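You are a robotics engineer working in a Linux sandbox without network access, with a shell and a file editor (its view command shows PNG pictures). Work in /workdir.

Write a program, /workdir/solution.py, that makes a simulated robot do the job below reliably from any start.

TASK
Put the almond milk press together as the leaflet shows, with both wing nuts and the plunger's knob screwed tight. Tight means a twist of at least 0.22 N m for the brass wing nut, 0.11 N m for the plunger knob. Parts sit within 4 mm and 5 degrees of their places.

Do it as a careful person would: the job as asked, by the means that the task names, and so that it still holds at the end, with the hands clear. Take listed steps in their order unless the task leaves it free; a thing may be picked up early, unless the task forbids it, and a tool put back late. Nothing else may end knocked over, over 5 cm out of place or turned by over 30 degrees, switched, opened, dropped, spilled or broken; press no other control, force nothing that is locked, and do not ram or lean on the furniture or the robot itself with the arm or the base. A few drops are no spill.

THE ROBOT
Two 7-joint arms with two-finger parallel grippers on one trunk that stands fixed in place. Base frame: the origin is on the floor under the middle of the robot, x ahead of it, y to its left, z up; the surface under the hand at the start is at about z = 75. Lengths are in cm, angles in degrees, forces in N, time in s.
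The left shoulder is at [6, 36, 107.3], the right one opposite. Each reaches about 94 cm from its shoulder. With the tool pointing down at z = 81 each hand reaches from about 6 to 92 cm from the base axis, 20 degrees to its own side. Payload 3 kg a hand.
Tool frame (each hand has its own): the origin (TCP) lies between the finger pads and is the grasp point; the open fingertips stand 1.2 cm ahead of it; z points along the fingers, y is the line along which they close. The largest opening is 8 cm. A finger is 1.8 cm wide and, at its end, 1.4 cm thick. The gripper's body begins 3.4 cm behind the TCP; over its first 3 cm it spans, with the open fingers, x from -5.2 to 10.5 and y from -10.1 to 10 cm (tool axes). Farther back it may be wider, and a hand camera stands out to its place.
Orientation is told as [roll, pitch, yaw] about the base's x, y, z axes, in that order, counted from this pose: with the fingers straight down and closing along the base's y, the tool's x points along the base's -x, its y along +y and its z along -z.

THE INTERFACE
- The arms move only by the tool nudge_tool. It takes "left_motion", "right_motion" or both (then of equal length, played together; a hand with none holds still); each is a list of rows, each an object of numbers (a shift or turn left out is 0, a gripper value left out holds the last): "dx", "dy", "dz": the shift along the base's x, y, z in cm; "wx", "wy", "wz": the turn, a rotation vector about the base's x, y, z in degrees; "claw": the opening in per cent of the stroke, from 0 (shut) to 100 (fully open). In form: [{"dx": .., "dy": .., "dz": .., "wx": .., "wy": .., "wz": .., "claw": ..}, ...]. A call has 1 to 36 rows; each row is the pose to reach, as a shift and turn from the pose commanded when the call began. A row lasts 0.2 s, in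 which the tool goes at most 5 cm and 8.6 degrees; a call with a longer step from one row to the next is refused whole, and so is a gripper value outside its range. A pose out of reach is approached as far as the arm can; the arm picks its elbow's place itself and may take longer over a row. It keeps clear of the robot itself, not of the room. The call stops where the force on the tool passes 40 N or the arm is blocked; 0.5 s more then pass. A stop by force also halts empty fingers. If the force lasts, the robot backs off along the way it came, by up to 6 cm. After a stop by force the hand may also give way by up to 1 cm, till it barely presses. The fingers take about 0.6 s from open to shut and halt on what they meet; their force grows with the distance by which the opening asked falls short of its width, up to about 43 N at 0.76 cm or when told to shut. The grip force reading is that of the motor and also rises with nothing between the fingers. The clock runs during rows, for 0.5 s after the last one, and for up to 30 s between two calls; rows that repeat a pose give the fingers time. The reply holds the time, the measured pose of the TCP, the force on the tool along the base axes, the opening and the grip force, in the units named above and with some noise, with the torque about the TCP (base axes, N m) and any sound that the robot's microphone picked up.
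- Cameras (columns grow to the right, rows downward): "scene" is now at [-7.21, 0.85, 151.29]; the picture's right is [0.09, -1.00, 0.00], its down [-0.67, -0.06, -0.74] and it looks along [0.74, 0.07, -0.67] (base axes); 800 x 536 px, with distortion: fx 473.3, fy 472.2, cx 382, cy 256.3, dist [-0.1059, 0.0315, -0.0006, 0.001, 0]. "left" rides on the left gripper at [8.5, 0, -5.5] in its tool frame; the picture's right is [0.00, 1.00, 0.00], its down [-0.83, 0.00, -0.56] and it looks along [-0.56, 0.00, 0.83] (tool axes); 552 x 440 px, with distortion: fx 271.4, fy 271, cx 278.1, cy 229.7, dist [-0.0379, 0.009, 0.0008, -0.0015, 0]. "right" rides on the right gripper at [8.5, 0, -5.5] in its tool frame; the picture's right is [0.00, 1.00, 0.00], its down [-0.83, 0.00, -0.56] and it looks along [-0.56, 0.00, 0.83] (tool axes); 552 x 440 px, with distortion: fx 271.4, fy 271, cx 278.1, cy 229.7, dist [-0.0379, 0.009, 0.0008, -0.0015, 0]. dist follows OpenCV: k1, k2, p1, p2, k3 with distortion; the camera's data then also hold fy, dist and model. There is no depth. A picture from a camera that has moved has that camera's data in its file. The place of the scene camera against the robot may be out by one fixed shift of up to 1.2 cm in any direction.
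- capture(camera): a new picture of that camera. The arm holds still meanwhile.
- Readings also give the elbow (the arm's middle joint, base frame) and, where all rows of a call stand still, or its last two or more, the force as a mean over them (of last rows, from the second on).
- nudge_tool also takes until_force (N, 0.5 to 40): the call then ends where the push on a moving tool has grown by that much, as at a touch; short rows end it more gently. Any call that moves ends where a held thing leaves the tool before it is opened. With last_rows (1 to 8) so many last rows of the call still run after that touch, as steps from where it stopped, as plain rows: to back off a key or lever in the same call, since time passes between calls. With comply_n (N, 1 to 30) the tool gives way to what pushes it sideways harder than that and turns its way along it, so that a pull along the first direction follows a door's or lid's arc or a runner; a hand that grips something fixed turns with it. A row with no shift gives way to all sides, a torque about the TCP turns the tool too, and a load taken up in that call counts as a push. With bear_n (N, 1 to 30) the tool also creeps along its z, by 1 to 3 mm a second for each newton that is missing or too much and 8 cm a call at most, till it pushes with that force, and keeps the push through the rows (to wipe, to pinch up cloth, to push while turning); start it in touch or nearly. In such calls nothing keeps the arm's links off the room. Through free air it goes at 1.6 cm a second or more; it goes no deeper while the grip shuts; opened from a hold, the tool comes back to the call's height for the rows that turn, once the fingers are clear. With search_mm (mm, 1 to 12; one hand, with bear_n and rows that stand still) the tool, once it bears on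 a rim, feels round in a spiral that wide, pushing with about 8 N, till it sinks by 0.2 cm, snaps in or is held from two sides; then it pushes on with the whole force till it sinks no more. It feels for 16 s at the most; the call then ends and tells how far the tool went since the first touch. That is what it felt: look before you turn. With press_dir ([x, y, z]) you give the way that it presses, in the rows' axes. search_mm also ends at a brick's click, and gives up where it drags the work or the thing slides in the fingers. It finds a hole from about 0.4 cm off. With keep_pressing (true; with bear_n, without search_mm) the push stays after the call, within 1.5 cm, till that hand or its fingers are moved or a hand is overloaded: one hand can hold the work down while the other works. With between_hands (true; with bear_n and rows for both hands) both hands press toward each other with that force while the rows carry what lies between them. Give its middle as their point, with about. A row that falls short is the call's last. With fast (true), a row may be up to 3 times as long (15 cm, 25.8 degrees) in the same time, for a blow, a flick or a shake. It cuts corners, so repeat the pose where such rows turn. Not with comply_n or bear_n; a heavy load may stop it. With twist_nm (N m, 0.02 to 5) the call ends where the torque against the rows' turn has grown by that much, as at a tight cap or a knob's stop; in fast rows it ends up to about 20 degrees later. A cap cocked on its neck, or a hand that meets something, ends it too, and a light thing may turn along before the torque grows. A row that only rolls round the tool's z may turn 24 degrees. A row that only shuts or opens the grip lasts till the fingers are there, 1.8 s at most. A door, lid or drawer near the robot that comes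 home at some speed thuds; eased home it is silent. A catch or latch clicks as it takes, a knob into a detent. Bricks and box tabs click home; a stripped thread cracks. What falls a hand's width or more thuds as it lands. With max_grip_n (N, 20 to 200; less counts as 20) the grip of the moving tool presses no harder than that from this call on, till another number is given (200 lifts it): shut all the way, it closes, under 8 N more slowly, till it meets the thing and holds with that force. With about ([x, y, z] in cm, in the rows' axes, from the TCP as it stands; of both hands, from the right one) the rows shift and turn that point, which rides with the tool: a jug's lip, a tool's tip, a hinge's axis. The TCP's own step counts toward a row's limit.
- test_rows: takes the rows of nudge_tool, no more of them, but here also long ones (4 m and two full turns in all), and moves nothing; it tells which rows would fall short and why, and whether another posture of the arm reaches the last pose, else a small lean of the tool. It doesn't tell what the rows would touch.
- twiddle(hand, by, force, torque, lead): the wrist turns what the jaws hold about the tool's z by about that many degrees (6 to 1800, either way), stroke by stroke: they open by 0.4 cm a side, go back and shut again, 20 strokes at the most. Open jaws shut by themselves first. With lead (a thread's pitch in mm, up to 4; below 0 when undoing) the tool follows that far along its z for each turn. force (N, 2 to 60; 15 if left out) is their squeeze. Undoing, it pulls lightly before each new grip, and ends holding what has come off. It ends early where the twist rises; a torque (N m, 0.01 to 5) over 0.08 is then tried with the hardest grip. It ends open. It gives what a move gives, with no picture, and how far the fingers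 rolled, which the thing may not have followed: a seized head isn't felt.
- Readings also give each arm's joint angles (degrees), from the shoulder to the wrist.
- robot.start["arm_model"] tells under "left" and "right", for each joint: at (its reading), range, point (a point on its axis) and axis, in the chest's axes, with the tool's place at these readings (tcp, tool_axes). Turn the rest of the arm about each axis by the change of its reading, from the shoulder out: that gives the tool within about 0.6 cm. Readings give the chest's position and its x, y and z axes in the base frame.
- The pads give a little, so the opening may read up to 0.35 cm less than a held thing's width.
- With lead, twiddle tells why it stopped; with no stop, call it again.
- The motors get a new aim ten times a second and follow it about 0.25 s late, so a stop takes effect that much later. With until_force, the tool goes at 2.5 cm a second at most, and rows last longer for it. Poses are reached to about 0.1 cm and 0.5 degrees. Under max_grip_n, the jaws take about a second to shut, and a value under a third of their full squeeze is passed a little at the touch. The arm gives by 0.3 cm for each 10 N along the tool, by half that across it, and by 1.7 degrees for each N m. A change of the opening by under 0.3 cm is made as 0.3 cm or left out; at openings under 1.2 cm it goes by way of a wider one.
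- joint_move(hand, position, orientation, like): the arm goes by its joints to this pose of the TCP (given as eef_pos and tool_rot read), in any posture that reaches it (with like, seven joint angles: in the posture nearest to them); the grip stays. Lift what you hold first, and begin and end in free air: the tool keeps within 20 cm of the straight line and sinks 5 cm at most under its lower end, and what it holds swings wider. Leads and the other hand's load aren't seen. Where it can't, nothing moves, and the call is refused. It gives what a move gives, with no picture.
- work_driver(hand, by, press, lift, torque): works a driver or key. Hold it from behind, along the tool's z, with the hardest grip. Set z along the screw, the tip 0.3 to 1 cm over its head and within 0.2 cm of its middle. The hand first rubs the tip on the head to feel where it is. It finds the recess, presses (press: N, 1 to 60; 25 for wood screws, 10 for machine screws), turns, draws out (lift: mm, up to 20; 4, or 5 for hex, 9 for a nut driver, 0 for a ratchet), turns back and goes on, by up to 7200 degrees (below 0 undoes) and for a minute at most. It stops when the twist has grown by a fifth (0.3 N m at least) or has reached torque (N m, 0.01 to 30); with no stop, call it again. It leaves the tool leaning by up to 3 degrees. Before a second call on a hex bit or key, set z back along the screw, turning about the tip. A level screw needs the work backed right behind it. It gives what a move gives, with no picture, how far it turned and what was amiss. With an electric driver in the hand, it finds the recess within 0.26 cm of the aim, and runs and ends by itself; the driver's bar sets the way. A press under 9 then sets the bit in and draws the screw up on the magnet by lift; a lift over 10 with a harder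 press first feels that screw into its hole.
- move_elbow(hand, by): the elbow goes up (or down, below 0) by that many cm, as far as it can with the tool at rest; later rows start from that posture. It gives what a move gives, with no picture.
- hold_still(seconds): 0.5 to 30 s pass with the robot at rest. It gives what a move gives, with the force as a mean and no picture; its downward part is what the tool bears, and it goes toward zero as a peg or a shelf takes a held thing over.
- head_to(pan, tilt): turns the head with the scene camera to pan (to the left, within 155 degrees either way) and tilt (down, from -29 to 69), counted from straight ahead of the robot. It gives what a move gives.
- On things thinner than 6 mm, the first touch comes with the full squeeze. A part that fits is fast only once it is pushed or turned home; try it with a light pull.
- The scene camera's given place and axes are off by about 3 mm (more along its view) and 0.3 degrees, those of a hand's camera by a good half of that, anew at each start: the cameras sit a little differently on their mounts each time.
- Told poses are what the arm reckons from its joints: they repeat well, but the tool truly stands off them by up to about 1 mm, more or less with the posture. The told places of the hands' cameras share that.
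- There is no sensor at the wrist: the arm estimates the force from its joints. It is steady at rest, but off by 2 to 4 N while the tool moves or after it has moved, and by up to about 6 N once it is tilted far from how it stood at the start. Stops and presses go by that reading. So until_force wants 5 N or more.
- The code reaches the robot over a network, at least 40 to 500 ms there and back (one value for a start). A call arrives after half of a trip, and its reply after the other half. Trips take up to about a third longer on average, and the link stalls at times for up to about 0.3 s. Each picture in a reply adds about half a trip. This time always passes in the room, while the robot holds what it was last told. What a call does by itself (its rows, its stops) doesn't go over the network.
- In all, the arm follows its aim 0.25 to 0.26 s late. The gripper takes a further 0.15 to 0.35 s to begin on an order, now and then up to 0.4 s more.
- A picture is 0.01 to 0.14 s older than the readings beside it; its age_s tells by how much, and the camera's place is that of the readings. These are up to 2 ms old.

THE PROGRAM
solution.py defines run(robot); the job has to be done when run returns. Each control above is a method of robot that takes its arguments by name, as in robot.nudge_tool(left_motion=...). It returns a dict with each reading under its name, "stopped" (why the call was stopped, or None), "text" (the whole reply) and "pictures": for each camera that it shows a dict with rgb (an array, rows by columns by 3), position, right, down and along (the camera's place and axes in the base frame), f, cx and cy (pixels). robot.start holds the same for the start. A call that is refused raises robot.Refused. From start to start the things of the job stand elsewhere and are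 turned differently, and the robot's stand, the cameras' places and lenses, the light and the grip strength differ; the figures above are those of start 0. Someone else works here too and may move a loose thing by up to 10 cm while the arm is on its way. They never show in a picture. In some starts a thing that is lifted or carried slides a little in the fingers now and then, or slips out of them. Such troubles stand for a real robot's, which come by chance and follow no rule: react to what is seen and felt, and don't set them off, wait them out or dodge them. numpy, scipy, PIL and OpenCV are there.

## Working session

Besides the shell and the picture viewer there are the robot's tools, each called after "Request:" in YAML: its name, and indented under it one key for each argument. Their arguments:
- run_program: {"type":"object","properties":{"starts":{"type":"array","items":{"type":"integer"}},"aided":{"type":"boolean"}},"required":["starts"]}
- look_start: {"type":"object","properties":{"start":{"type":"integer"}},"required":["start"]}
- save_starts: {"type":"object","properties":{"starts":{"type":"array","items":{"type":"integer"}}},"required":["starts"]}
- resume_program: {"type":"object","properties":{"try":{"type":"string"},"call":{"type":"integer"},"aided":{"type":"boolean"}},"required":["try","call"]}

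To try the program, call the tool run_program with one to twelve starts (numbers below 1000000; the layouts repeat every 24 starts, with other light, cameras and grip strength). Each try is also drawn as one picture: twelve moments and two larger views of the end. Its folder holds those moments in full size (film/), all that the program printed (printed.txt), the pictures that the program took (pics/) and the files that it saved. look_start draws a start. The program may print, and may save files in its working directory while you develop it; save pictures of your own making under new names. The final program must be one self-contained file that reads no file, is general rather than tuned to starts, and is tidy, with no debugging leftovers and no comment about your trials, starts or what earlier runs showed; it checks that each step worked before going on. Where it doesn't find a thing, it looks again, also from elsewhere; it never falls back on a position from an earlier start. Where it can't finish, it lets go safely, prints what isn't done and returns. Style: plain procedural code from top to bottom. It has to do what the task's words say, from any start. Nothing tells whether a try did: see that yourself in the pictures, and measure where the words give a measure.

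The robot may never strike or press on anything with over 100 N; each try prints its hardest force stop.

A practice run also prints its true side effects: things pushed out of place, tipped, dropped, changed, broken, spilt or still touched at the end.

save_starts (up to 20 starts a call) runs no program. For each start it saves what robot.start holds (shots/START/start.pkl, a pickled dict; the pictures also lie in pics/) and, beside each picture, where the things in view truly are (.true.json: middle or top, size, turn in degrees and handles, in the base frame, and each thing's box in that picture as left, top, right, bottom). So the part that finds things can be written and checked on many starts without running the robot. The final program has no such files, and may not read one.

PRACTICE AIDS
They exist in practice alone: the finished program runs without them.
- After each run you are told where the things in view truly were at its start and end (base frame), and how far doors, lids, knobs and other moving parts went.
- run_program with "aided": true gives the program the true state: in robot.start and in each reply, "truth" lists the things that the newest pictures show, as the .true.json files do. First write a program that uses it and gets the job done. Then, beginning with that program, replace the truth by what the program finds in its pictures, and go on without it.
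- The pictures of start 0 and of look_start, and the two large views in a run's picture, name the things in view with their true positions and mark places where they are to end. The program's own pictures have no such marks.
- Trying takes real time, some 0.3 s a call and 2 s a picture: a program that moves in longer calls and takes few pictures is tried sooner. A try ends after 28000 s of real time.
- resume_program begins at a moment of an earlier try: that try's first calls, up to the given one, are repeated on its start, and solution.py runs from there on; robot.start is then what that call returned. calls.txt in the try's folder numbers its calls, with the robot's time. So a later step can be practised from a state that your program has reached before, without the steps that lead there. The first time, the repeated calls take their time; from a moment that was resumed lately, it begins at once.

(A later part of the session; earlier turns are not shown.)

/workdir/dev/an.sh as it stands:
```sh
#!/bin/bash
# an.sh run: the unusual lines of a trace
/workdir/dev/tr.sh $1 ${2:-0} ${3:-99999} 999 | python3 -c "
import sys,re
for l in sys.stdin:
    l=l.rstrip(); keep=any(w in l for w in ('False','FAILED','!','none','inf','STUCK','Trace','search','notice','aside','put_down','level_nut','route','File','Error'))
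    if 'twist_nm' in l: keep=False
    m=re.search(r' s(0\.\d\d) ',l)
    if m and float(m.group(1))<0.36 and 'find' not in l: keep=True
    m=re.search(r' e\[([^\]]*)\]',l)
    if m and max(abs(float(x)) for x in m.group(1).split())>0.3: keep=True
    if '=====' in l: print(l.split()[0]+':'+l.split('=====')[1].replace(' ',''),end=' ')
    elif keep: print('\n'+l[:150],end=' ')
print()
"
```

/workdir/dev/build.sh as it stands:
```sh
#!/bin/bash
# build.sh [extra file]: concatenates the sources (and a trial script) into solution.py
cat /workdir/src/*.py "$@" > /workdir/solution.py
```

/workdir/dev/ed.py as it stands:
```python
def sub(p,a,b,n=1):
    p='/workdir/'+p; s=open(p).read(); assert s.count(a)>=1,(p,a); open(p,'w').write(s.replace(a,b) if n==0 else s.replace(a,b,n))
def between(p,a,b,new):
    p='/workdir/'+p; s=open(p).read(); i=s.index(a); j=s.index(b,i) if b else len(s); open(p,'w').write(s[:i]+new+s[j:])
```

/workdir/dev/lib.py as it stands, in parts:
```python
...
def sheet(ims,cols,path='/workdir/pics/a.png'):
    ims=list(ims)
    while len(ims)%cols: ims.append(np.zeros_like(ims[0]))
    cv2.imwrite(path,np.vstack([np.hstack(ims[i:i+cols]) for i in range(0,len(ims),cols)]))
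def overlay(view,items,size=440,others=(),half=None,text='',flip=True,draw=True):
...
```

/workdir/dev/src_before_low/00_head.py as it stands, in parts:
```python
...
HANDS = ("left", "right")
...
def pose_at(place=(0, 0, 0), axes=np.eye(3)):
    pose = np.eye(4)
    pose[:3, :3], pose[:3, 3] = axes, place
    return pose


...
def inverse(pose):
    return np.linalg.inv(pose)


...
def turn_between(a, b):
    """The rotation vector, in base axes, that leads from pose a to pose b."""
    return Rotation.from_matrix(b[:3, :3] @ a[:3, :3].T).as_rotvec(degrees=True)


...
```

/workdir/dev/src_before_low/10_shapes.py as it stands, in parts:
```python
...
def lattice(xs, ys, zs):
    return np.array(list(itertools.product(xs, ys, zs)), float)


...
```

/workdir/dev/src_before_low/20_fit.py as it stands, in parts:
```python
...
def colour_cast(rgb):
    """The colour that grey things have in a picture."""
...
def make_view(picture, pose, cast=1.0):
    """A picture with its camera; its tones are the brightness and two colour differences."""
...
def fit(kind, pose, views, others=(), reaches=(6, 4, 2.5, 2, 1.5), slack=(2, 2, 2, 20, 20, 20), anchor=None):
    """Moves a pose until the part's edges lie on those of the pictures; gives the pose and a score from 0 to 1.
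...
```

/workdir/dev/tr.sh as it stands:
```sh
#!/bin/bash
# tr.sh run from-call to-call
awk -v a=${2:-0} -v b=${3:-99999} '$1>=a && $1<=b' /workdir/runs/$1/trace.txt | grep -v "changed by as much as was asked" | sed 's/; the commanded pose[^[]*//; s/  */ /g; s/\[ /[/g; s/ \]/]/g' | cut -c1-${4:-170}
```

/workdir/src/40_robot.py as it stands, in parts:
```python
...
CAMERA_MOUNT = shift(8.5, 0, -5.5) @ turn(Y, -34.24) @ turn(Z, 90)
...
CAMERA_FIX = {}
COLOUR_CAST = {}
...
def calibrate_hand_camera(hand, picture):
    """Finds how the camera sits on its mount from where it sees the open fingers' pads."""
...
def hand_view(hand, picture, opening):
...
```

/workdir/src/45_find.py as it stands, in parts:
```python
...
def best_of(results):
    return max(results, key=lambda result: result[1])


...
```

```bash
cd /workdir; cat > dev/t16.py <<'E'
exec(open('/workdir/dev/lib.py').read())
ims=[]
for run in sorted(glob.glob('/workdir/runs/035_*'))+sorted(glob.glob('/workdir/runs/032_start33')):
    s=run[-2:]
    for h in HANDS:
        f=glob.glob('/workdir/shots/%s/pics/*%s.png'%(s,h))
        f=glob.glob(run+'/pics/000_%s.png'%h)
        if not f: print('no pic',run); break
        T=pickle.load(open(run+'/trace.pkl','rb')); pic=dict([l for l in T['looks'] if l['hand']==h][0]['pic'],rgb=cv2.imread(f[0])[...,::-1].copy())
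        v=make_view(pic,CAMERA_MOUNT)
        tries=[fit("pads", pose_at(st), [v], slack=(0.3, 0.3, 0.3, 0.17, 0.17, 0.17), anchor=np.eye(4)) for st in 0.2*np.r_[np.eye(3),-np.eye(3)]]
        p,sc=best_of(tries)
        print(s,h[0],p[:3,3].round(2),turn_between(np.eye(4),p).round(2),'%.2f'%sc,'spread',np.ptp([t[0][:3,3] for t in tries],axis=0).round(2))
        if s+h[0] in('41r','49l','57r','40l'): ims.append(overlay(v,[('pads',p)],750,text=s+h[0])[280:470])
sheet(ims,2)
E
ls runs/035_start41/pics | head -4; python3 dev/t16.py
```

```text
000_left.json
000_left.png
000_right.json
000_right.png
40 l [-0.04 -0.12 -0.19] [-0.06 -0.02  0.05] 0.97 spread [0.3  0.25 0.35]
40 r [-0.07  0.1   0.08] [-0.   -0.   -0.02] 0.95 spread [0.34 0.23 0.25]
41 l [-0.15 -0.1   0.14] [ 0.06  0.   -0.03] 0.95 spread [0.37 0.25 0.27]
41 r [ 0.01 -0.01 -0.3 ] [ 0.03 -0.02 -0.03] 0.61 spread [0.24 0.36 0.44]
48 l [-0.02 -0.02  0.08] [-0.08  0.    0.06] 0.97 spread [0.12 0.08 0.23]
48 r [-0.24 -0.06  0.41] [-0.    0.01  0.01] 0.95 spread [0.45 0.45 0.55]
49 l [-0.02  0.02 -0.35] [-0.05 -0.01  0.02] 0.49 spread [0.33 0.38 0.58]
49 r [-0.15 -0.01 -0.03] [-0.15 -0.01  0.1 ] 0.96 spread [0.19 0.02 0.3 ]
50 l [ 0.07 -0.1  -0.15] [ 0.05 -0.   -0.01] 0.97 spread [0.23 0.16 0.35]
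50 r [ 0.09  0.04 -0.17] [-0.   -0.01 -0.01] 0.95 spread [0.26 0.18 0.31]
51 l [ 0.02  0.1  -0.21] [ 0.01 -0.   -0.02] 0.96 spread [0.37 0.25 0.42]
51 r [ 0.05  0.02 -0.05] [-0.04 -0.    0.01] 0.95 spread [0. 0. 0.]
52 l [-0.02  0.09  0.14] [-0.04  0.01  0.01] 0.96 spread [0.24 0.17 0.33]
52 r [-0.24 -0.25  0.08] [ 0.01 -0.    0.02] 0.58 spread [0.42 0.35 0.27]
53 l [ 0.14  0.05 -0.18] [-0.15  0.    0.09] 0.97 spread [0.22 0.25 0.36]
53 r [ 0.16 -0.05  0.1 ] [ 0.06  0.01 -0.04] 0.94 spread [0.36 0.22 0.34]
54 l [-0.13 -0.05 -0.01] [ 0.03  0.   -0.03] 0.96 spread [0.29 0.13 0.24]
54 r [ 0.05  0.06 -0.15] [-0.05 -0.01  0.03] 0.93 spread [0.2  0.14 0.34]
55 l [ 0.12 -0.09 -0.02] [-0.09  0.01  0.07] 0.94 spread [0.21 0.13 0.24]
55 r [ 0.   -0.01  0.1 ] [-0.  0.  0.] 0.94 spread [0.14 0.18 0.32]
57 l [-0.13 -0.01  0.01] [-0.03  0.    0.02] 0.92 spread [0. 0. 0.]
57 r [-0.13 -0.06 -0.11] [-0.01 -0.01  0.03] 0.95 spread [0.48 0.21 0.41]
67 l [ 0.17 -0.16 -0.19] [ 0.06 -0.   -0.02] 0.94 spread [0.49 0.23 0.41]
67 r [ 0.05  0.04 -0.1 ] [-0.07 -0.    0.04] 0.97 spread [0.16 0.11 0.25]
33 l [-0.14  0.    0.05] [-0.13 -0.    0.08] 0.95 spread [0.16 0.11 0.12]
33 r [-0.05  0.    0.04] [ 0.05  0.   -0.04] 0.91 spread [0.   0.   0.15]
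```

```bash
cd /workdir; cat > dev/e1.py <<'E'
from ed import *
between('src/40_robot.py','''    tries = [fit("pads"''','def hand_view(','''    pads, score = np.eye(4), 0.0
    for start in sorted(lattice(*[np.linspace(-0.6, 0.6, 7)] * 3), key=np.linalg.norm):
        found = fit("pads", pose_at(start), [view], slack=(0.3, 0.3, 0.3, 0.17, 0.17, 0.17), anchor=np.eye(4))
        pads, score = found if found[1] > score else (pads, score)
        if score > 0.88:
            break
    CAMERA_FIX[hand] = inverse(pads) @ CAMERA_MOUNT
    COLOUR_CAST[hand] = colour_cast(picture["rgb"])


''')
E
cd dev; python3 e1.py; cd ..; cat > dev/t16.py <<'E'
exec(open('/workdir/dev/lib.py').read())
seen=set(); out=[]
_fit=fit; S=[]
def fit(*a,**k):
    r=_fit(*a,**k); S.append(r[1]); return r
for f in sorted(glob.glob('/workdir/runs/*/pics/000_left.json')+glob.glob('/workdir/runs/*/pics/000_right.json')):
    run=f.split('/')[3]; key=(run.split('start')[-1],f[-9:])
    if key in seen or int(run[:3])<22: continue
    seen.add(key); h='left' if 'left' in f else 'right'
    J=json.load(open(f)); pic=dict(J,rgb=cv2.imread(f[:-4]+'png')[...,::-1].copy())
    S.clear(); t=time.time(); calibrate_hand_camera(h,pic); p=CAMERA_MOUNT@inverse(CAMERA_FIX[h])
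    wrong=[s for s in S if s<0.88]
    out.append((max(S),len(S),time.time()-t,max(wrong,default=0)))
    if len(S)>12 or max(S)<0.91: print(key[0],h,p[:3,3].round(2),'%.2f n%d %.1fs'%out[-1][:3])
O=np.array(out); print(len(O),O.min(0),O.max(0),np.sort(O[:,3])[-6:])
E
python3 dev/t16.py
```

```text
7 right [ 0.23  0.01 -0.17] 0.91 n1 0.0s
25 left [-0.25  0.11  0.45] 0.96 n21 0.2s
29 right [-0.1   0.14  0.22] 0.87 n343 2.5s
30 right [ 0.3  -0.09 -0.36] 0.94 n16 0.2s
32 left [ 0.11 -0.04  0.17] 0.91 n1 0.1s
33 right [-0.05  0.    0.04] 0.91 n1 0.1s
44 right [-0.11  0.03  0.15] 0.89 n1 0.0s
45 right [ 0.37  0.07 -0.24] 0.95 n16 0.1s
35 left [ 0.26  0.01 -0.03] 0.91 n1 0.0s
39 left [-0.13 -0.05 -0.08] 0.90 n1 0.0s
41 right [ 0.14 -0.09 -0.39] 0.94 n16 0.1s
49 left [ 0.23 -0.14 -0.49] 0.91 n51 0.4s
104 [0.869 1.    0.023 0.   ] [  0.979 343.      2.506   0.869] [0.609 0.611 0.618 0.623 0.628 0.869]
```

```bash
cd /workdir; sed -i 's/if score > 0.88:/if score > 0.8:/' src/40_robot.py; dev/build.sh dev/trace.py; python3 -c "import solution"
```

```text
(no output)
```

Request:
run_program:
  starts: [53,54,49,56,58,59,60,61,62,63,64,65]
  aided: true

```text
start 53: the program ran to its end; ended at 1082 s after 597 calls; force stops 0; side effects: none; picture: runs/036_start53/film.png
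truly, at the start (base frame, cm): press base middle [63.4, -5.6, 84.0], turned -94.0 degrees; milk bowl middle [75.4, 12.9, 78.2], turned -95.0 degrees; white sieve stand middle [60.7, 11.8, 77.0], turned 95.0 degrees; sieve disc middle [72.2, -49.7, 76.6], turned -35.0 degrees; perforated cylinder middle [78.0, -18.2, 79.2], turned 74.0 degrees; plunger middle [78.2, -34.9, 84.4], turned 112.0 degrees; walnut crossbar middle [71.5, 40.1, 76.5], turned -172.0 degrees; black spacer sleeve middle [66.8, 28.0, 82.4], turned -90.0 degrees; black spacer sleeve middle [63.3, -35.0, 82.4], turned -90.0 degrees; plunger knob middle [52.3, -45.4, 77.8], turned -78.0 degrees; brass wing nut middle [48.5, 13.6, 76.2], turned 31.0 degrees; brass wing nut middle [59.4, -41.8, 76.8], turned -147.0 degrees; drying board middle [63.8, 24.5, 76.5], turned -90.0 degrees; drying board middle [63.8, -34.5, 76.5], turned -90.0 degrees
truly, at the end (base frame, cm): press base middle [61.6, -5.5, 84.0], turned -105.0 degrees; milk bowl middle [61.6, -5.5, 79.4], turned -110.0 degrees; white sieve stand middle [61.5, -5.5, 78.6], turned 25.0 degrees; sieve disc middle [61.5, -5.6, 79.6], turned 64.0 degrees; perforated cylinder middle [61.6, -5.5, 82.7], turned 84.0 degrees; plunger middle [61.7, -5.5, 87.4], turned -161.0 degrees; walnut crossbar middle [61.6, -5.5, 90.8], turned 75.0 degrees; black spacer sleeve middle [63.7, 2.1, 83.6], turned 174.0 degrees; black spacer sleeve middle [59.6, -13.0, 83.6], turned -61.0 degrees; plunger knob middle [61.7, -5.5, 96.4], turned 46.0 degrees; brass wing nut middle [63.7, 2.0, 92.6], turned 24.0 degrees; brass wing nut middle [59.6, -13.0, 92.6], turned -171.0 degrees; drying board middle [63.8, -34.5, 76.5], turned -90.0 degrees
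The press is put together.

start 54: the program ran to its end; ended at 191 s after 99 calls; force stops 0; side effects: none; picture: runs/036_start54/film.png
truly, at the start (base frame, cm): press base middle [70.0, 0.0, 84.0], turned -90.0 degrees; milk bowl middle [75.6, 22.7, 78.2], turned -90.0 degrees; white sieve stand middle [55.4, 4.1, 76.0], turned 122.0 degrees; sieve disc middle [56.1, -39.3, 76.8], turned 148.0 degrees; perforated cylinder middle [82.2, -10.7, 78.7], turned -5.0 degrees; plunger middle [79.4, -34.0, 84.4], turned -44.0 degrees; walnut crossbar middle [68.8, 40.5, 76.8], turned 0.0 degrees; black spacer sleeve middle [71.8, 33.0, 82.4], turned -90.0 degrees; black spacer sleeve middle [68.3, -30.0, 82.4], turned -90.0 degrees; plunger knob middle [68.5, -39.7, 77.8], turned 23.0 degrees; brass wing nut middle [52.8, 38.8, 75.7], turned -58.0 degrees; brass wing nut middle [51.3, -22.9, 75.8], turned -74.0 degrees; drying board middle [68.8, 29.5, 76.5], turned -90.0 degrees; drying board middle [68.8, -29.5, 76.5], turned -90.0 degrees
truly, at the end (base frame, cm): press base middle [70.0, 0.0, 84.0], turned -90.0 degrees; milk bowl middle [70.0, 0.1, 79.4], turned -120.0 degrees; white sieve stand middle [56.8, -2.9, 76.0], turned 122.0 degrees; sieve disc middle [56.1, -39.3, 76.8], turned 148.0 degrees; perforated cylinder middle [82.2, -10.7, 78.7], turned -5.0 degrees; plunger middle [79.4, -34.0, 84.4], turned -44.0 degrees; walnut crossbar middle [68.8, 40.5, 76.8], turned 0.0 degrees; black spacer sleeve middle [71.8, 33.0, 82.4], turned -90.0 degrees; black spacer sleeve middle [68.3, -30.0, 82.4], turned -90.0 degrees; plunger knob middle [68.5, -39.7, 77.8], turned 23.0 degrees; brass wing nut middle [52.8, 38.8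, 75.7], turned -58.0 degrees; brass wing nut middle [51.3, -22.9, 75.8], turned -74.0 degrees
Stopped: found no way to take the stand. Not done: stand, disc, cylinder, plunger, sleeve 1, sleeve 2, crossbar, nut 1, nut 2, knob.

start 49: the program ran to its end; ended at 1181 s after 626 calls; force stops 0; side effects: none; picture: runs/036_start49/film.png
truly, at the start (base frame, cm): press base middle [70.0, -5.0, 84.0], turned -90.0 degrees; milk bowl middle [81.2, 13.4, 78.2], turned 6.0 degrees; white sieve stand middle [61.0, 17.3, 77.0], turned 0.0 degrees; sieve disc middle [82.5, -39.3, 76.8], turned -175.0 degrees; perforated cylinder middle [56.1, -9.1, 78.7], turned -121.0 degrees; plunger middle [76.6, -28.2, 84.4], turned 93.0 degrees; walnut crossbar middle [68.8, 35.5, 76.8], turned 0.0 degrees; black spacer sleeve middle [71.8, 28.0, 82.4], turned -90.0 degrees; black spacer sleeve middle [68.3, -35.0, 82.4], turned -90.0 degrees; plunger knob middle [63.6, -53.5, 76.8], turned 55.0 degrees; brass wing nut middle [56.2, 8.0, 75.8], turned 81.0 degrees; brass wing nut middle [66.7, -18.9, 75.7], turned -156.0 degrees; drying board middle [68.8, -34.5, 76.5], turned -90.0 degrees
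truly, at the end (base frame, cm): press base middle [70.0, -5.0, 84.0], turned -91.0 degrees; milk bowl middle [70.0, -5.0, 79.4], turned -13.0 degrees; white sieve stand middle [70.1, -5.0, 78.6], turned -64.0 degrees; perforated cylinder middle [70.1, -5.1, 82.7], turned 151.0 degrees; plunger middle [70.1, -5.1, 87.4], turned 175.0 degrees; walnut crossbar middle [70.0, -5.0, 90.8], turned 89.0 degrees; black spacer sleeve middle [70.1, 2.8, 83.6], turned -123.0 degrees; black spacer sleeve middle [69.8, -12.9, 83.6], turned -26.0 degrees; plunger knob middle [70.1, -5.1, 96.4], turned 99.0 degrees; brass wing nut middle [70.1, 2.8, 92.6], turned -45.0 degrees; brass wing nut middle [69.9, -12.8, 92.6], turned 171.0 degrees
The press is put together.

start 56: the program ran to its end; ended at 1189 s after 635 calls; force stops 0; side effects: none; picture: runs/036_start56/film.png
truly, at the start (base frame, cm): press base middle [75.0, 5.0, 84.0], turned -90.0 degrees; milk bowl middle [86.7, 23.2, 78.2], turned -173.0 degrees; white sieve stand middle [66.0, 27.3, 77.0], turned 0.0 degrees; sieve disc middle [63.4, -11.8, 76.8], turned 51.0 degrees; perforated cylinder middle [81.4, -14.9, 79.7], turned 11.0 degrees; plunger middle [64.8, -28.9, 84.4], turned -43.0 degrees; walnut crossbar middle [73.8, 45.5, 76.8], turned 0.0 degrees; black spacer sleeve middle [76.8, 38.0, 82.4], turned -90.0 degrees; black spacer sleeve middle [73.3, -25.0, 82.4], turned -90.0 degrees; plunger knob middle [65.7, -44.7, 76.8], turned 28.0 degrees; brass wing nut middle [83.0, 37.5, 76.8], turned -145.0 degrees; brass wing nut middle [90.6, -11.5, 75.8], turned 36.0 degrees; drying board middle [73.8, -24.5, 76.5], turned -90.0 degrees; drying board middle [73.8, 34.5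, 76.5], turned -90.0 degrees
truly, at the end (base frame, cm): press base middle [75.0, 5.0, 84.0], turned -90.0 degrees; milk bowl middle [75.1, 5.1, 79.4], turned -152.0 degrees; white sieve stand middle [75.0, 5.0, 78.6], turned 42.0 degrees; perforated cylinder middle [75.0, 4.9, 82.7], turned -19.0 degrees; plunger middle [75.0, 5.0, 87.4], turned 36.0 degrees; walnut crossbar middle [74.9, 5.0, 90.8], turned -90.0 degrees; black spacer sleeve middle [75.1, 12.8, 83.6], turned -50.0 degrees; black spacer sleeve middle [74.9, -2.7, 83.6], turned -152.0 degrees; plunger knob middle [75.0, 5.0, 96.4], turned -63.0 degrees; brass wing nut middle [75.0, 12.8, 92.6], turned -22.0 degrees; brass wing nut middle [75.0, -2.8, 92.6], turned 154.0 degrees
The press is put together.

start 58: the program ran to its end; ended at 1277 s after 640 calls; force stops 0; side effects: none; picture: runs/036_start58/film.png
truly, at the start (base frame, cm): press base middle [75.6, 4.3, 84.0], turned -91.0 degrees; milk bowl middle [80.6, 27.7, 78.2], turned -90.0 degrees; white sieve stand middle [67.4, 22.9, 77.0], turned -26.0 degrees; sieve disc middle [60.2, 1.6, 75.8], turned -47.0 degrees; perforated cylinder middle [58.0, -14.4, 79.3], turned 39.0 degrees; plunger middle [83.5, -37.8, 84.4], turned -170.0 degrees; walnut crossbar middle [69.0, 52.4, 76.3], turned 16.0 degrees; black spacer sleeve middle [76.8, 38.0, 82.4], turned -90.0 degrees; black spacer sleeve middle [74.7, -25.4, 82.4], turned -84.0 degrees; plunger knob middle [64.7, -30.6, 77.8], turned -131.0 degrees; brass wing nut middle [58.3, 36.5, 75.8], turned -4.0 degrees; brass wing nut middle [72.3, -14.3, 76.8], turned -116.0 degrees; drying board middle [75.1, -24.8, 76.5], turned -84.0 degrees;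 drying board middle [73.8, 34.5, 76.5], turned -90.0 degrees
truly, at the end (base frame, cm): press base middle [75.7, 4.2, 84.0], turned -92.0 degrees; milk bowl middle [75.8, 4.3, 79.4], turned -131.0 degrees; white sieve stand middle [75.8, 4.2, 78.6], turned -141.0 degrees; perforated cylinder middle [75.8, 4.2, 82.7], turned 150.0 degrees; plunger middle [75.8, 4.1, 87.4], turned 23.0 degrees; walnut crossbar middle [75.7, 4.2, 90.8], turned -92.0 degrees; black spacer sleeve middle [75.8, 12.0, 83.6], turned -60.0 degrees; black spacer sleeve middle [75.4, -3.6, 83.6], turned -70.0 degrees; plunger knob middle [75.8, 4.1, 96.4], turned 97.0 degrees; brass wing nut middle [75.9, 12.0, 92.6], turned -16.0 degrees; brass wing nut middle [75.4, -3.6, 92.6], turned 154.0 degrees
The press is put together.

start 59: the program ran to its end; ended at 1144 s after 596 calls; force stops 0; side effects: none; picture: runs/036_start59/film.png
truly, at the start (base frame, cm): press base middle [69.3, -15.6, 84.0], turned -85.0 degrees; milk bowl middle [75.6, 7.7, 78.2], turned -90.0 degrees; white sieve stand middle [59.1, 4.6, 77.0], turned 179.0 degrees; sieve disc middle [78.6, -61.3, 76.4], turned 102.0 degrees; perforated cylinder middle [66.5, -37.8, 79.7], turned 119.0 degrees; plunger middle [86.9, -47.5, 83.9], turned 86.0 degrees; walnut crossbar middle [68.8, 25.5, 76.8], turned 0.0 degrees; black spacer sleeve middle [71.8, 18.0, 82.4], turned -90.0 degrees; black spacer sleeve middle [68.1, -45.9, 82.4], turned -87.0 degrees; plunger knob middle [55.6, -27.5, 76.8], turned 161.0 degrees; brass wing nut middle [63.9, 32.4, 75.8], turned 82.0 degrees; brass wing nut middle [59.3, -54.0, 76.8], turned 164.0 degrees; drying board middle [68.8, 14.5,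 76.5], turned -90.0 degrees; drying board middle [68.5, -45.4, 76.5], turned -87.0 degrees; lid middle [98.5, 12.5, 84.9], turned -75.0 degrees; carob jar middle [98.5, 12.5, 80.1], turned -75.0 degrees
truly, at the end (base frame, cm): press base middle [69.2, -15.6, 84.0], turned -86.0 degrees; milk bowl middle [69.3, -15.6, 79.4], turned -135.0 degrees; white sieve stand middle [69.3, -15.6, 78.6], turned 136.0 degrees; perforated cylinder middle [69.2, -15.5, 82.7], turned 120.0 degrees; plunger middle [69.2, -15.6, 87.4], turned -148.0 degrees; walnut crossbar middle [69.1, -15.6, 90.8], turned 94.0 degrees; black spacer sleeve middle [68.6, -7.9, 83.6], turned -36.0 degrees; black spacer sleeve middle [69.8, -23.4, 83.6], turned 40.0 degrees; plunger knob middle [69.2, -15.6, 96.4], turned 27.0 degrees; brass wing nut middle [68.6, -7.8, 92.6], turned 8.0 degrees; brass wing nut middle [69.8, -23.4, 92.6], turned 153.0 degrees; drying board middle [68.5, -45.4, 76.5], turned -87.0 degrees
The press is put together.

start 60: the program ran to its end; ended at 1178 s after 613 calls; force stops 0; side effects: none; picture: runs/036_start60/film.png
truly, at the start (base frame, cm): press base middle [70.4, -5.0, 84.0], turned -92.0 degrees; milk bowl middle [80.5, 28.8, 78.2], turned 94.0 degrees; white sieve stand middle [56.0, 14.6, 77.0], turned -85.0 degrees; sieve disc middle [56.3, -20.6, 76.8], turned -118.0 degrees; perforated cylinder middle [78.3, -30.0, 79.7], turned 72.0 degrees; plunger middle [75.5, -52.9, 83.8], turned 87.0 degrees; walnut crossbar middle [66.6, 44.0, 75.8], turned -18.0 degrees; black spacer sleeve middle [71.8, 28.0, 82.4], turned -90.0 degrees; black spacer sleeve middle [68.0, -34.7, 82.4], turned -95.0 degrees; plunger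 knob middle [66.2, -53.5, 76.8], turned -21.0 degrees; brass wing nut middle [51.9, 4.2, 75.8], turned 94.0 degrees; brass wing nut middle [52.8, -39.9, 76.0], turned 80.0 degrees; drying board middle [68.8, 24.5, 76.5], turned -90.0 degrees; drying board middle [68.5, -34.3, 76.5], turned -95.0 degrees; lid middle [98.5, 22.5, 84.9], turned -75.0 degrees; carob jar middle [98.5, 22.5, 80.1], turned -75.0 degrees
truly, at the end (base frame, cm): press base middle [70.4, -5.1, 84.0], turned -92.0 degrees; milk bowl middle [70.4, -5.1, 79.4], turned 174.0 degrees; white sieve stand middle [70.3, -5.1, 78.6], turned -125.0 degrees; perforated cylinder middle [70.4, -5.1, 82.7], turned 39.0 degrees; plunger middle [70.5, -5.1, 87.4], turned 17.0 degrees; walnut crossbar middle [70.3, -5.1, 90.8], turned -92.0 degrees; black spacer sleeve middle [70.7, 2.7, 83.6], turned 114.0 degrees; black spacer sleeve middle [70.0, -12.9, 83.6], turned -174.0 degrees; plunger knob middle [70.5, -5.1, 96.4], turned -176.0 degrees; brass wing nut middle [70.7, 2.7, 92.6], turned -43.0 degrees; brass wing nut middle [70.0, -12.9, 92.6], turned 165.0 degrees
The press is put together.

start 61: the program ran to its end; ended at 1456 s after 682 calls; force stops 0; side effects: none; picture: runs/036_start61/film.png
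truly, at the start (base frame, cm): press base middle [70.5, -5.5, 84.0], turned -92.0 degrees; milk bowl middle [80.9, 17.3, 78.2], turned -172.0 degrees; white sieve stand middle [57.6, 13.8, 77.0], turned -72.0 degrees; sieve disc middle [66.0, -23.0, 76.8], turned -61.0 degrees; perforated cylinder middle [83.6, -37.9, 79.7], turned -143.0 degrees; plunger middle [72.7, -46.0, 84.4], turned 86.0 degrees; walnut crossbar middle [74.6, 42.2, 75.8], turned 0.0 degrees; black spacer sleeve middle [71.8, 28.0, 82.4], turned -90.0 degrees; black spacer sleeve middle [69.2, -35.0, 82.4], turned -89.0 degrees; plunger knob middle [81.6, -25.4, 77.8], turned -7.0 degrees; brass wing nut middle [53.3, 32.4, 75.9], turned 158.0 degrees; brass wing nut middle [58.3, -49.3, 75.9], turned -159.0 degrees; drying board middle [69.7, -34.5, 76.5], turned -89.0 degrees; drying board middle [68.8, 24.5, 76.5], turned -90.0 degrees
truly, at the end (base frame, cm): press base middle [71.8, -5.7, 84.0], turned -105.0 degrees; milk bowl middle [71.8, -5.6, 79.4], turned 152.0 degrees; white sieve stand middle [71.8, -5.6, 78.6], turned -153.0 degrees; perforated cylinder middle [71.8, -5.6, 82.7], turned -112.0 degrees; plunger middle [71.9, -5.7, 87.4], turned 176.0 degrees; walnut crossbar middle [71.8, -5.8, 90.8], turned -105.0 degrees; black spacer sleeve middle [73.8, 1.8, 83.6], turned 115.0 degrees; black spacer sleeve middle [69.8, -13.3, 83.6], turned 71.0 degrees; plunger knob middle [71.9, -5.7, 96.4], turned -145.0 degrees; brass wing nut middle [73.8, 1.9, 92.6], turned -55.0 degrees; brass wing nut middle [69.8, -13.2, 92.6], turned 148.0 degrees
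The press is put together.

start 62: the program ran to its end; ended at 1033 s after 610 calls; force stops 0; side effects: none; picture: runs/036_start62/film.png
truly, at the start (base frame, cm): press base middle [65.5, -5.6, 84.0], turned -99.0 degrees; milk bowl middle [76.0, 15.1, 78.2], turned -4.0 degrees; white sieve stand middle [60.2, 12.7, 77.0], turned -14.0 degrees; sieve disc middle [50.5, -25.7, 76.8], turned 174.0 degrees; perforated cylinder middle [67.0, -23.2, 79.7], turned 81.0 degrees; plunger middle [82.2, -38.7, 83.9], turned -57.0 degrees; walnut crossbar middle [69.6, 43.1, 76.3], turned -19.0 degrees; black spacer sleeve middle [66.8, 28.0, 82.4], turned -90.0 degrees; black spacer sleeve middle [63.5, -36.5, 82.4], turned -81.0 degrees; plunger knob middle [53.3, -44.7, 77.8], turned 124.0 degrees; brass wing nut middle [48.5, -1.6, 75.8], turned 73.0 degrees; brass wing nut middle [68.4, -50.8, 75.8], turned -8.0 degrees; drying board middle [63.9, -35.9, 76.5], turned -81.0 degrees; drying board middle [63.8, 24.5, 76.5], turned -90.0 degrees; lid middle [93.5, 22.5, 84.9], turned -75.0 degrees; press leaflet middle [93.8, -6.3, 88.3], turned -91.0 degrees
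truly, at the end (base frame, cm): press base middle [65.5, -5.6, 84.0], turned -100.0 degrees; milk bowl middle [65.6, -5.5, 79.4], turned -28.0 degrees; white sieve stand middle [65.6, -5.5, 78.6], turned -133.0 degrees; perforated cylinder middle [65.6, -5.5, 82.7], turned 78.0 degrees; plunger middle [65.6, -5.6, 87.4], turned 97.0 degrees; walnut crossbar middle [65.5, -5.5, 90.8], turned -100.0 degrees; black spacer sleeve middle [66.8, 2.1, 83.6], turned 24.0 degrees; black spacer sleeve middle [64.2, -13.3, 83.6], turned -137.0 degrees; plunger knob middle [65.6, -5.6, 96.4], turned 82.0 degrees; brass wing nut middle [66.8, 2.1, 92.6], turned -65.0 degrees; brass wing nut middle [64.2, -13.3, 92.6], turned 176.0 degrees; drying board middle [63.9, -35.9, 76.5], turned -81.0 degrees
The press is put together.

start 63: the program ran to its end; ended at 999 s after 608 calls; force stops 0; side effects: none; picture: runs/036_start63/film.png
truly, at the start (base frame, cm): press base middle [70.0, 0.0, 84.0], turned -90.0 degrees; milk bowl middle [76.5, 18.0, 78.2], turned -96.0 degrees; white sieve stand middle [62.5, 18.1, 77.0], turned 82.0 degrees; sieve disc middle [56.5, -14.2, 76.6], turned -78.0 degrees; perforated cylinder middle [56.5, -48.4, 78.7], turned 18.0 degrees; plunger middle [74.7, -40.1, 84.4], turned 92.0 degrees; walnut crossbar middle [75.2, 47.3, 76.3], turned -166.0 degrees; black spacer sleeve middle [71.0, 32.7, 82.4], turned -92.0 degrees; black spacer sleeve middle [68.3, -30.0, 82.4], turned -90.0 degrees; plunger knob middle [75.1, -22.6, 77.8], turned 97.0 degrees; brass wing nut middle [51.7, 35.8, 75.8], turned -114.0 degrees; brass wing nut middle [61.5, -34.8, 76.8], turned 32.0 degrees; drying board middle [67.8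, 29.3, 76.5], turned -92.0 degrees; drying board middle [68.8, -29.5, 76.5], turned -90.0 degrees; lid middle [98.5, 27.5, 84.9], turned -75.0 degrees; carob jar middle [98.5, 27.5, 80.1], turned -75.0 degrees
truly, at the end (base frame, cm): press base middle [69.9, -0.1, 84.0], turned -90.0 degrees; milk bowl middle [70.0, -0.1, 79.4], turned -38.0 degrees; white sieve stand middle [70.1, -0.2, 78.6], turned 42.0 degrees; perforated cylinder middle [70.1, -0.2, 82.7], turned -6.0 degrees; plunger middle [70.1, -0.2, 87.4], turned -109.0 degrees; walnut crossbar middle [69.9, -0.2, 90.8], turned 90.0 degrees; black spacer sleeve middle [69.9, 7.7, 83.6], turned -118.0 degrees; black spacer sleeve middle [69.9, -7.9, 83.6], turned -144.0 degrees; plunger knob middle [70.1, -0.2, 96.4], turned -99.0 degrees; brass wing nut middle [69.9, 7.7, 92.6], turned -34.0 degrees; brass wing nut middle [69.9, -7.9, 92.6], turned 170.0 degrees
The press is put together.

start 64: the program ran to its end; ended at 1409 s after 826 calls; force stops 0; side effects: none; picture: runs/036_start64/film.png
truly, at the start (base frame, cm): press base middle [75.3, -14.2, 84.0], turned -87.0 degrees; milk bowl middle [86.8, 5.8, 78.2], turned 82.0 degrees; white sieve stand middle [59.7, 3.7, 77.0], turned 20.0 degrees; sieve disc middle [64.0, -34.4, 76.8], turned -8.0 degrees; perforated cylinder middle [87.7, -32.3, 79.4], turned -90.0 degrees; plunger middle [71.2, -54.7, 84.4], turned -100.0 degrees; walnut crossbar middle [65.7, 30.8, 75.8], turned -1.0 degrees; black spacer sleeve middle [76.8, 18.0, 82.4], turned -90.0 degrees; black spacer sleeve middle [73.5, -46.2, 82.4], turned -84.0 degrees; plunger knob middle [57.2, -45.3, 76.8], turned -163.0 degrees; brass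 wing nut middle [60.0, -4.6, 75.8], turned -6.0 degrees; brass wing nut middle [82.5, -56.8, 76.8], turned 106.0 degrees; drying board middle [73.9, -45.7, 76.5], turned -84.0 degrees; drying board middle [73.8, 14.5, 76.5], turned -90.0 degrees
truly, at the end (base frame, cm): press base middle [75.2, -14.5, 84.0], turned -91.0 degrees; milk bowl middle [75.2, -14.6, 79.4], turned 79.0 degrees; white sieve stand middle [75.2, -14.4, 78.6], turned -56.0 degrees; perforated cylinder middle [75.3, -14.5, 82.7], turned -37.0 degrees; plunger middle [75.3, -14.5, 87.4], turned -175.0 degrees; walnut crossbar middle [75.2, -14.4, 90.8], turned -92.0 degrees; black spacer sleeve middle [75.4, -6.6, 83.6], turned -155.0 degrees; black spacer sleeve middle [75.1, -22.3, 83.6], turned 63.0 degrees; plunger knob middle [75.3, -14.5, 96.4], turned 97.0 degrees; brass wing nut middle [75.4, -6.7, 92.6], turned 21.0 degrees; brass wing nut middle [75.1, -22.3, 92.6], turned 154.0 degrees
The press is put together.

start 65: the program ran to its end; ended at 1259 s after 605 calls; force stops 0; side effects: none; picture: runs/036_start65/film.png
truly, at the start (base frame, cm): press base middle [65.6, -4.4, 84.0], turned -98.0 degrees; milk bowl middle [69.8, 17.6, 78.2], turned -92.0 degrees; white sieve stand middle [49.4, 6.2, 76.0], turned -38.0 degrees; sieve disc middle [58.7, -43.6, 76.8], turned -174.0 degrees; perforated cylinder middle [77.3, -25.4, 79.7], turned -43.0 degrees; plunger middle [73.0, -53.7, 83.8], turned 124.0 degrees; walnut crossbar middle [63.6, 35.6, 76.8], turned -2.0 degrees; black spacer sleeve middle [66.3, 28.0, 82.4], turned -92.0 degrees; black spacer sleeve middle [64.8, -36.2, 82.4], turned -89.0 degrees; plunger knob middle [48.7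, -15.2, 76.8], turned 4.0 degrees; brass wing nut middle [72.1, 27.6, 76.8], turned 42.0 degrees; brass wing nut middle [66.9, -31.6, 76.8], turned 111.0 degrees; drying board middle [63.2, 24.6, 76.5], turned -92.0 degrees; drying board middle [65.3, -35.7, 76.5], turned -89.0 degrees; lid middle [93.5, 22.5, 84.9], turned -75.0 degrees
truly, at the end (base frame, cm): press base middle [65.5, -4.3, 84.0], turned -99.0 degrees; milk bowl middle [65.5, -4.4, 79.4], turned 160.0 degrees; white sieve stand middle [65.5, -4.3, 78.6], turned -148.0 degrees; perforated cylinder middle [65.6, -4.3, 82.7], turned 42.0 degrees; plunger middle [65.6, -4.3, 87.4], turned -63.0 degrees; walnut crossbar middle [65.5, -4.4, 90.8], turned -100.0 degrees; black spacer sleeve middle [66.8, 3.4, 83.6], turned 130.0 degrees; black spacer sleeve middle [64.3, -12.1, 83.6], turned 3.0 degrees; plunger knob middle [65.6, -4.3, 96.4], turned -121.0 degrees; brass wing nut middle [66.8, 3.4, 92.6], turned -47.0 degrees; brass wing nut middle [64.3, -12.1, 92.6], turned 174.0 degrees; drying board middle [65.3, -35.7, 76.5], turned -89.0 degrees
The press is put together.
```

```bash
cd /workdir; dev/an.sh 036_start54; dev/tr.sh 036_start54 45 99 200
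```

```text
12:bowl 37:stand 
 44 96.5 locate False s0.01 stand@[55.4 4. 76.] t1 e[-1.37 6.86 0.03] T0 
 53 115.1 search -> None 
 53 115.1 best_pick stand cost inf - goals 1 
 53 115.1 best_pick stand cost inf - goals 4 
 61 131.4 search -> None 
 61 131.4 best_pick stand cost inf - goals 1 
 61 131.4 best_pick stand cost inf - goals 4 
 67 141.2 best_pick stand cost inf - goals 1 
 67 141.2 best_pick stand cost inf - goals 4 
 73 148.9 search -> None 
 73 148.9 best_pick stand cost inf - goals 1 
 73 148.9 best_pick stand cost inf - goals 4 
 79 158.8 best_pick stand cost inf - goals 1 
 79 158.8 best_pick stand cost inf - goals 4 
 85 166.4 search -> None 
 85 166.4 best_pick stand cost inf - goals 1 
 85 166.4 best_pick stand cost inf - goals 4 
 91 176.0 best_pick stand cost inf - goals 1 
 91 176.0 best_pick stand cost inf - goals 4 
 97 183.6 search -> None 
 53 115.1 find stand s0.76 [56.5 -3. 76.] t0
 53 115.1 search -> None
 53 115.1 best_pick stand cost inf - goals 1
 53 115.1 best_pick stand cost inf - goals 4
 61 131.4 find stand s0.68 [56.7 -3. 76.] t1
 61 131.4 search -> None
 61 131.4 best_pick stand cost inf - goals 1
 61 131.4 best_pick stand cost inf - goals 4
 67 141.2 locate True s0.68 stand@[56.8 -3. 76.] t0 e[-0.01 -0.15 0.01] T0
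 67 141.2 best_pick stand cost inf - goals 1
 67 141.2 best_pick stand cost inf - goals 4
 73 148.9 find stand s0.70 [56.8 -3. 76.] t1
 73 148.9 search -> None
 73 148.9 best_pick stand cost inf - goals 1
 73 148.9 best_pick stand cost inf - goals 4
 79 158.8 locate True s0.69 stand@[56.8 -3. 76.] t0 e[0. -0.15 0.02] T0
 79 158.8 best_pick stand cost inf - goals 1
 79 158.8 best_pick stand cost inf - goals 4
 85 166.4 find stand s0.68 [56.8 -3. 76.] t1
 85 166.4 search -> None
 85 166.4 best_pick stand cost inf - goals 1
 85 166.4 best_pick stand cost inf - goals 4
 91 176.0 locate True s0.69 stand@[56.8 -3. 76.] t0 e[0. -0.15 0.01] T0
 91 176.0 best_pick stand cost inf - goals 1
 91 176.0 best_pick stand cost inf - goals 4
 97 183.6 find stand s0.68 [56.8 -3.1 76.] t1
 97 183.6 search -> None
```

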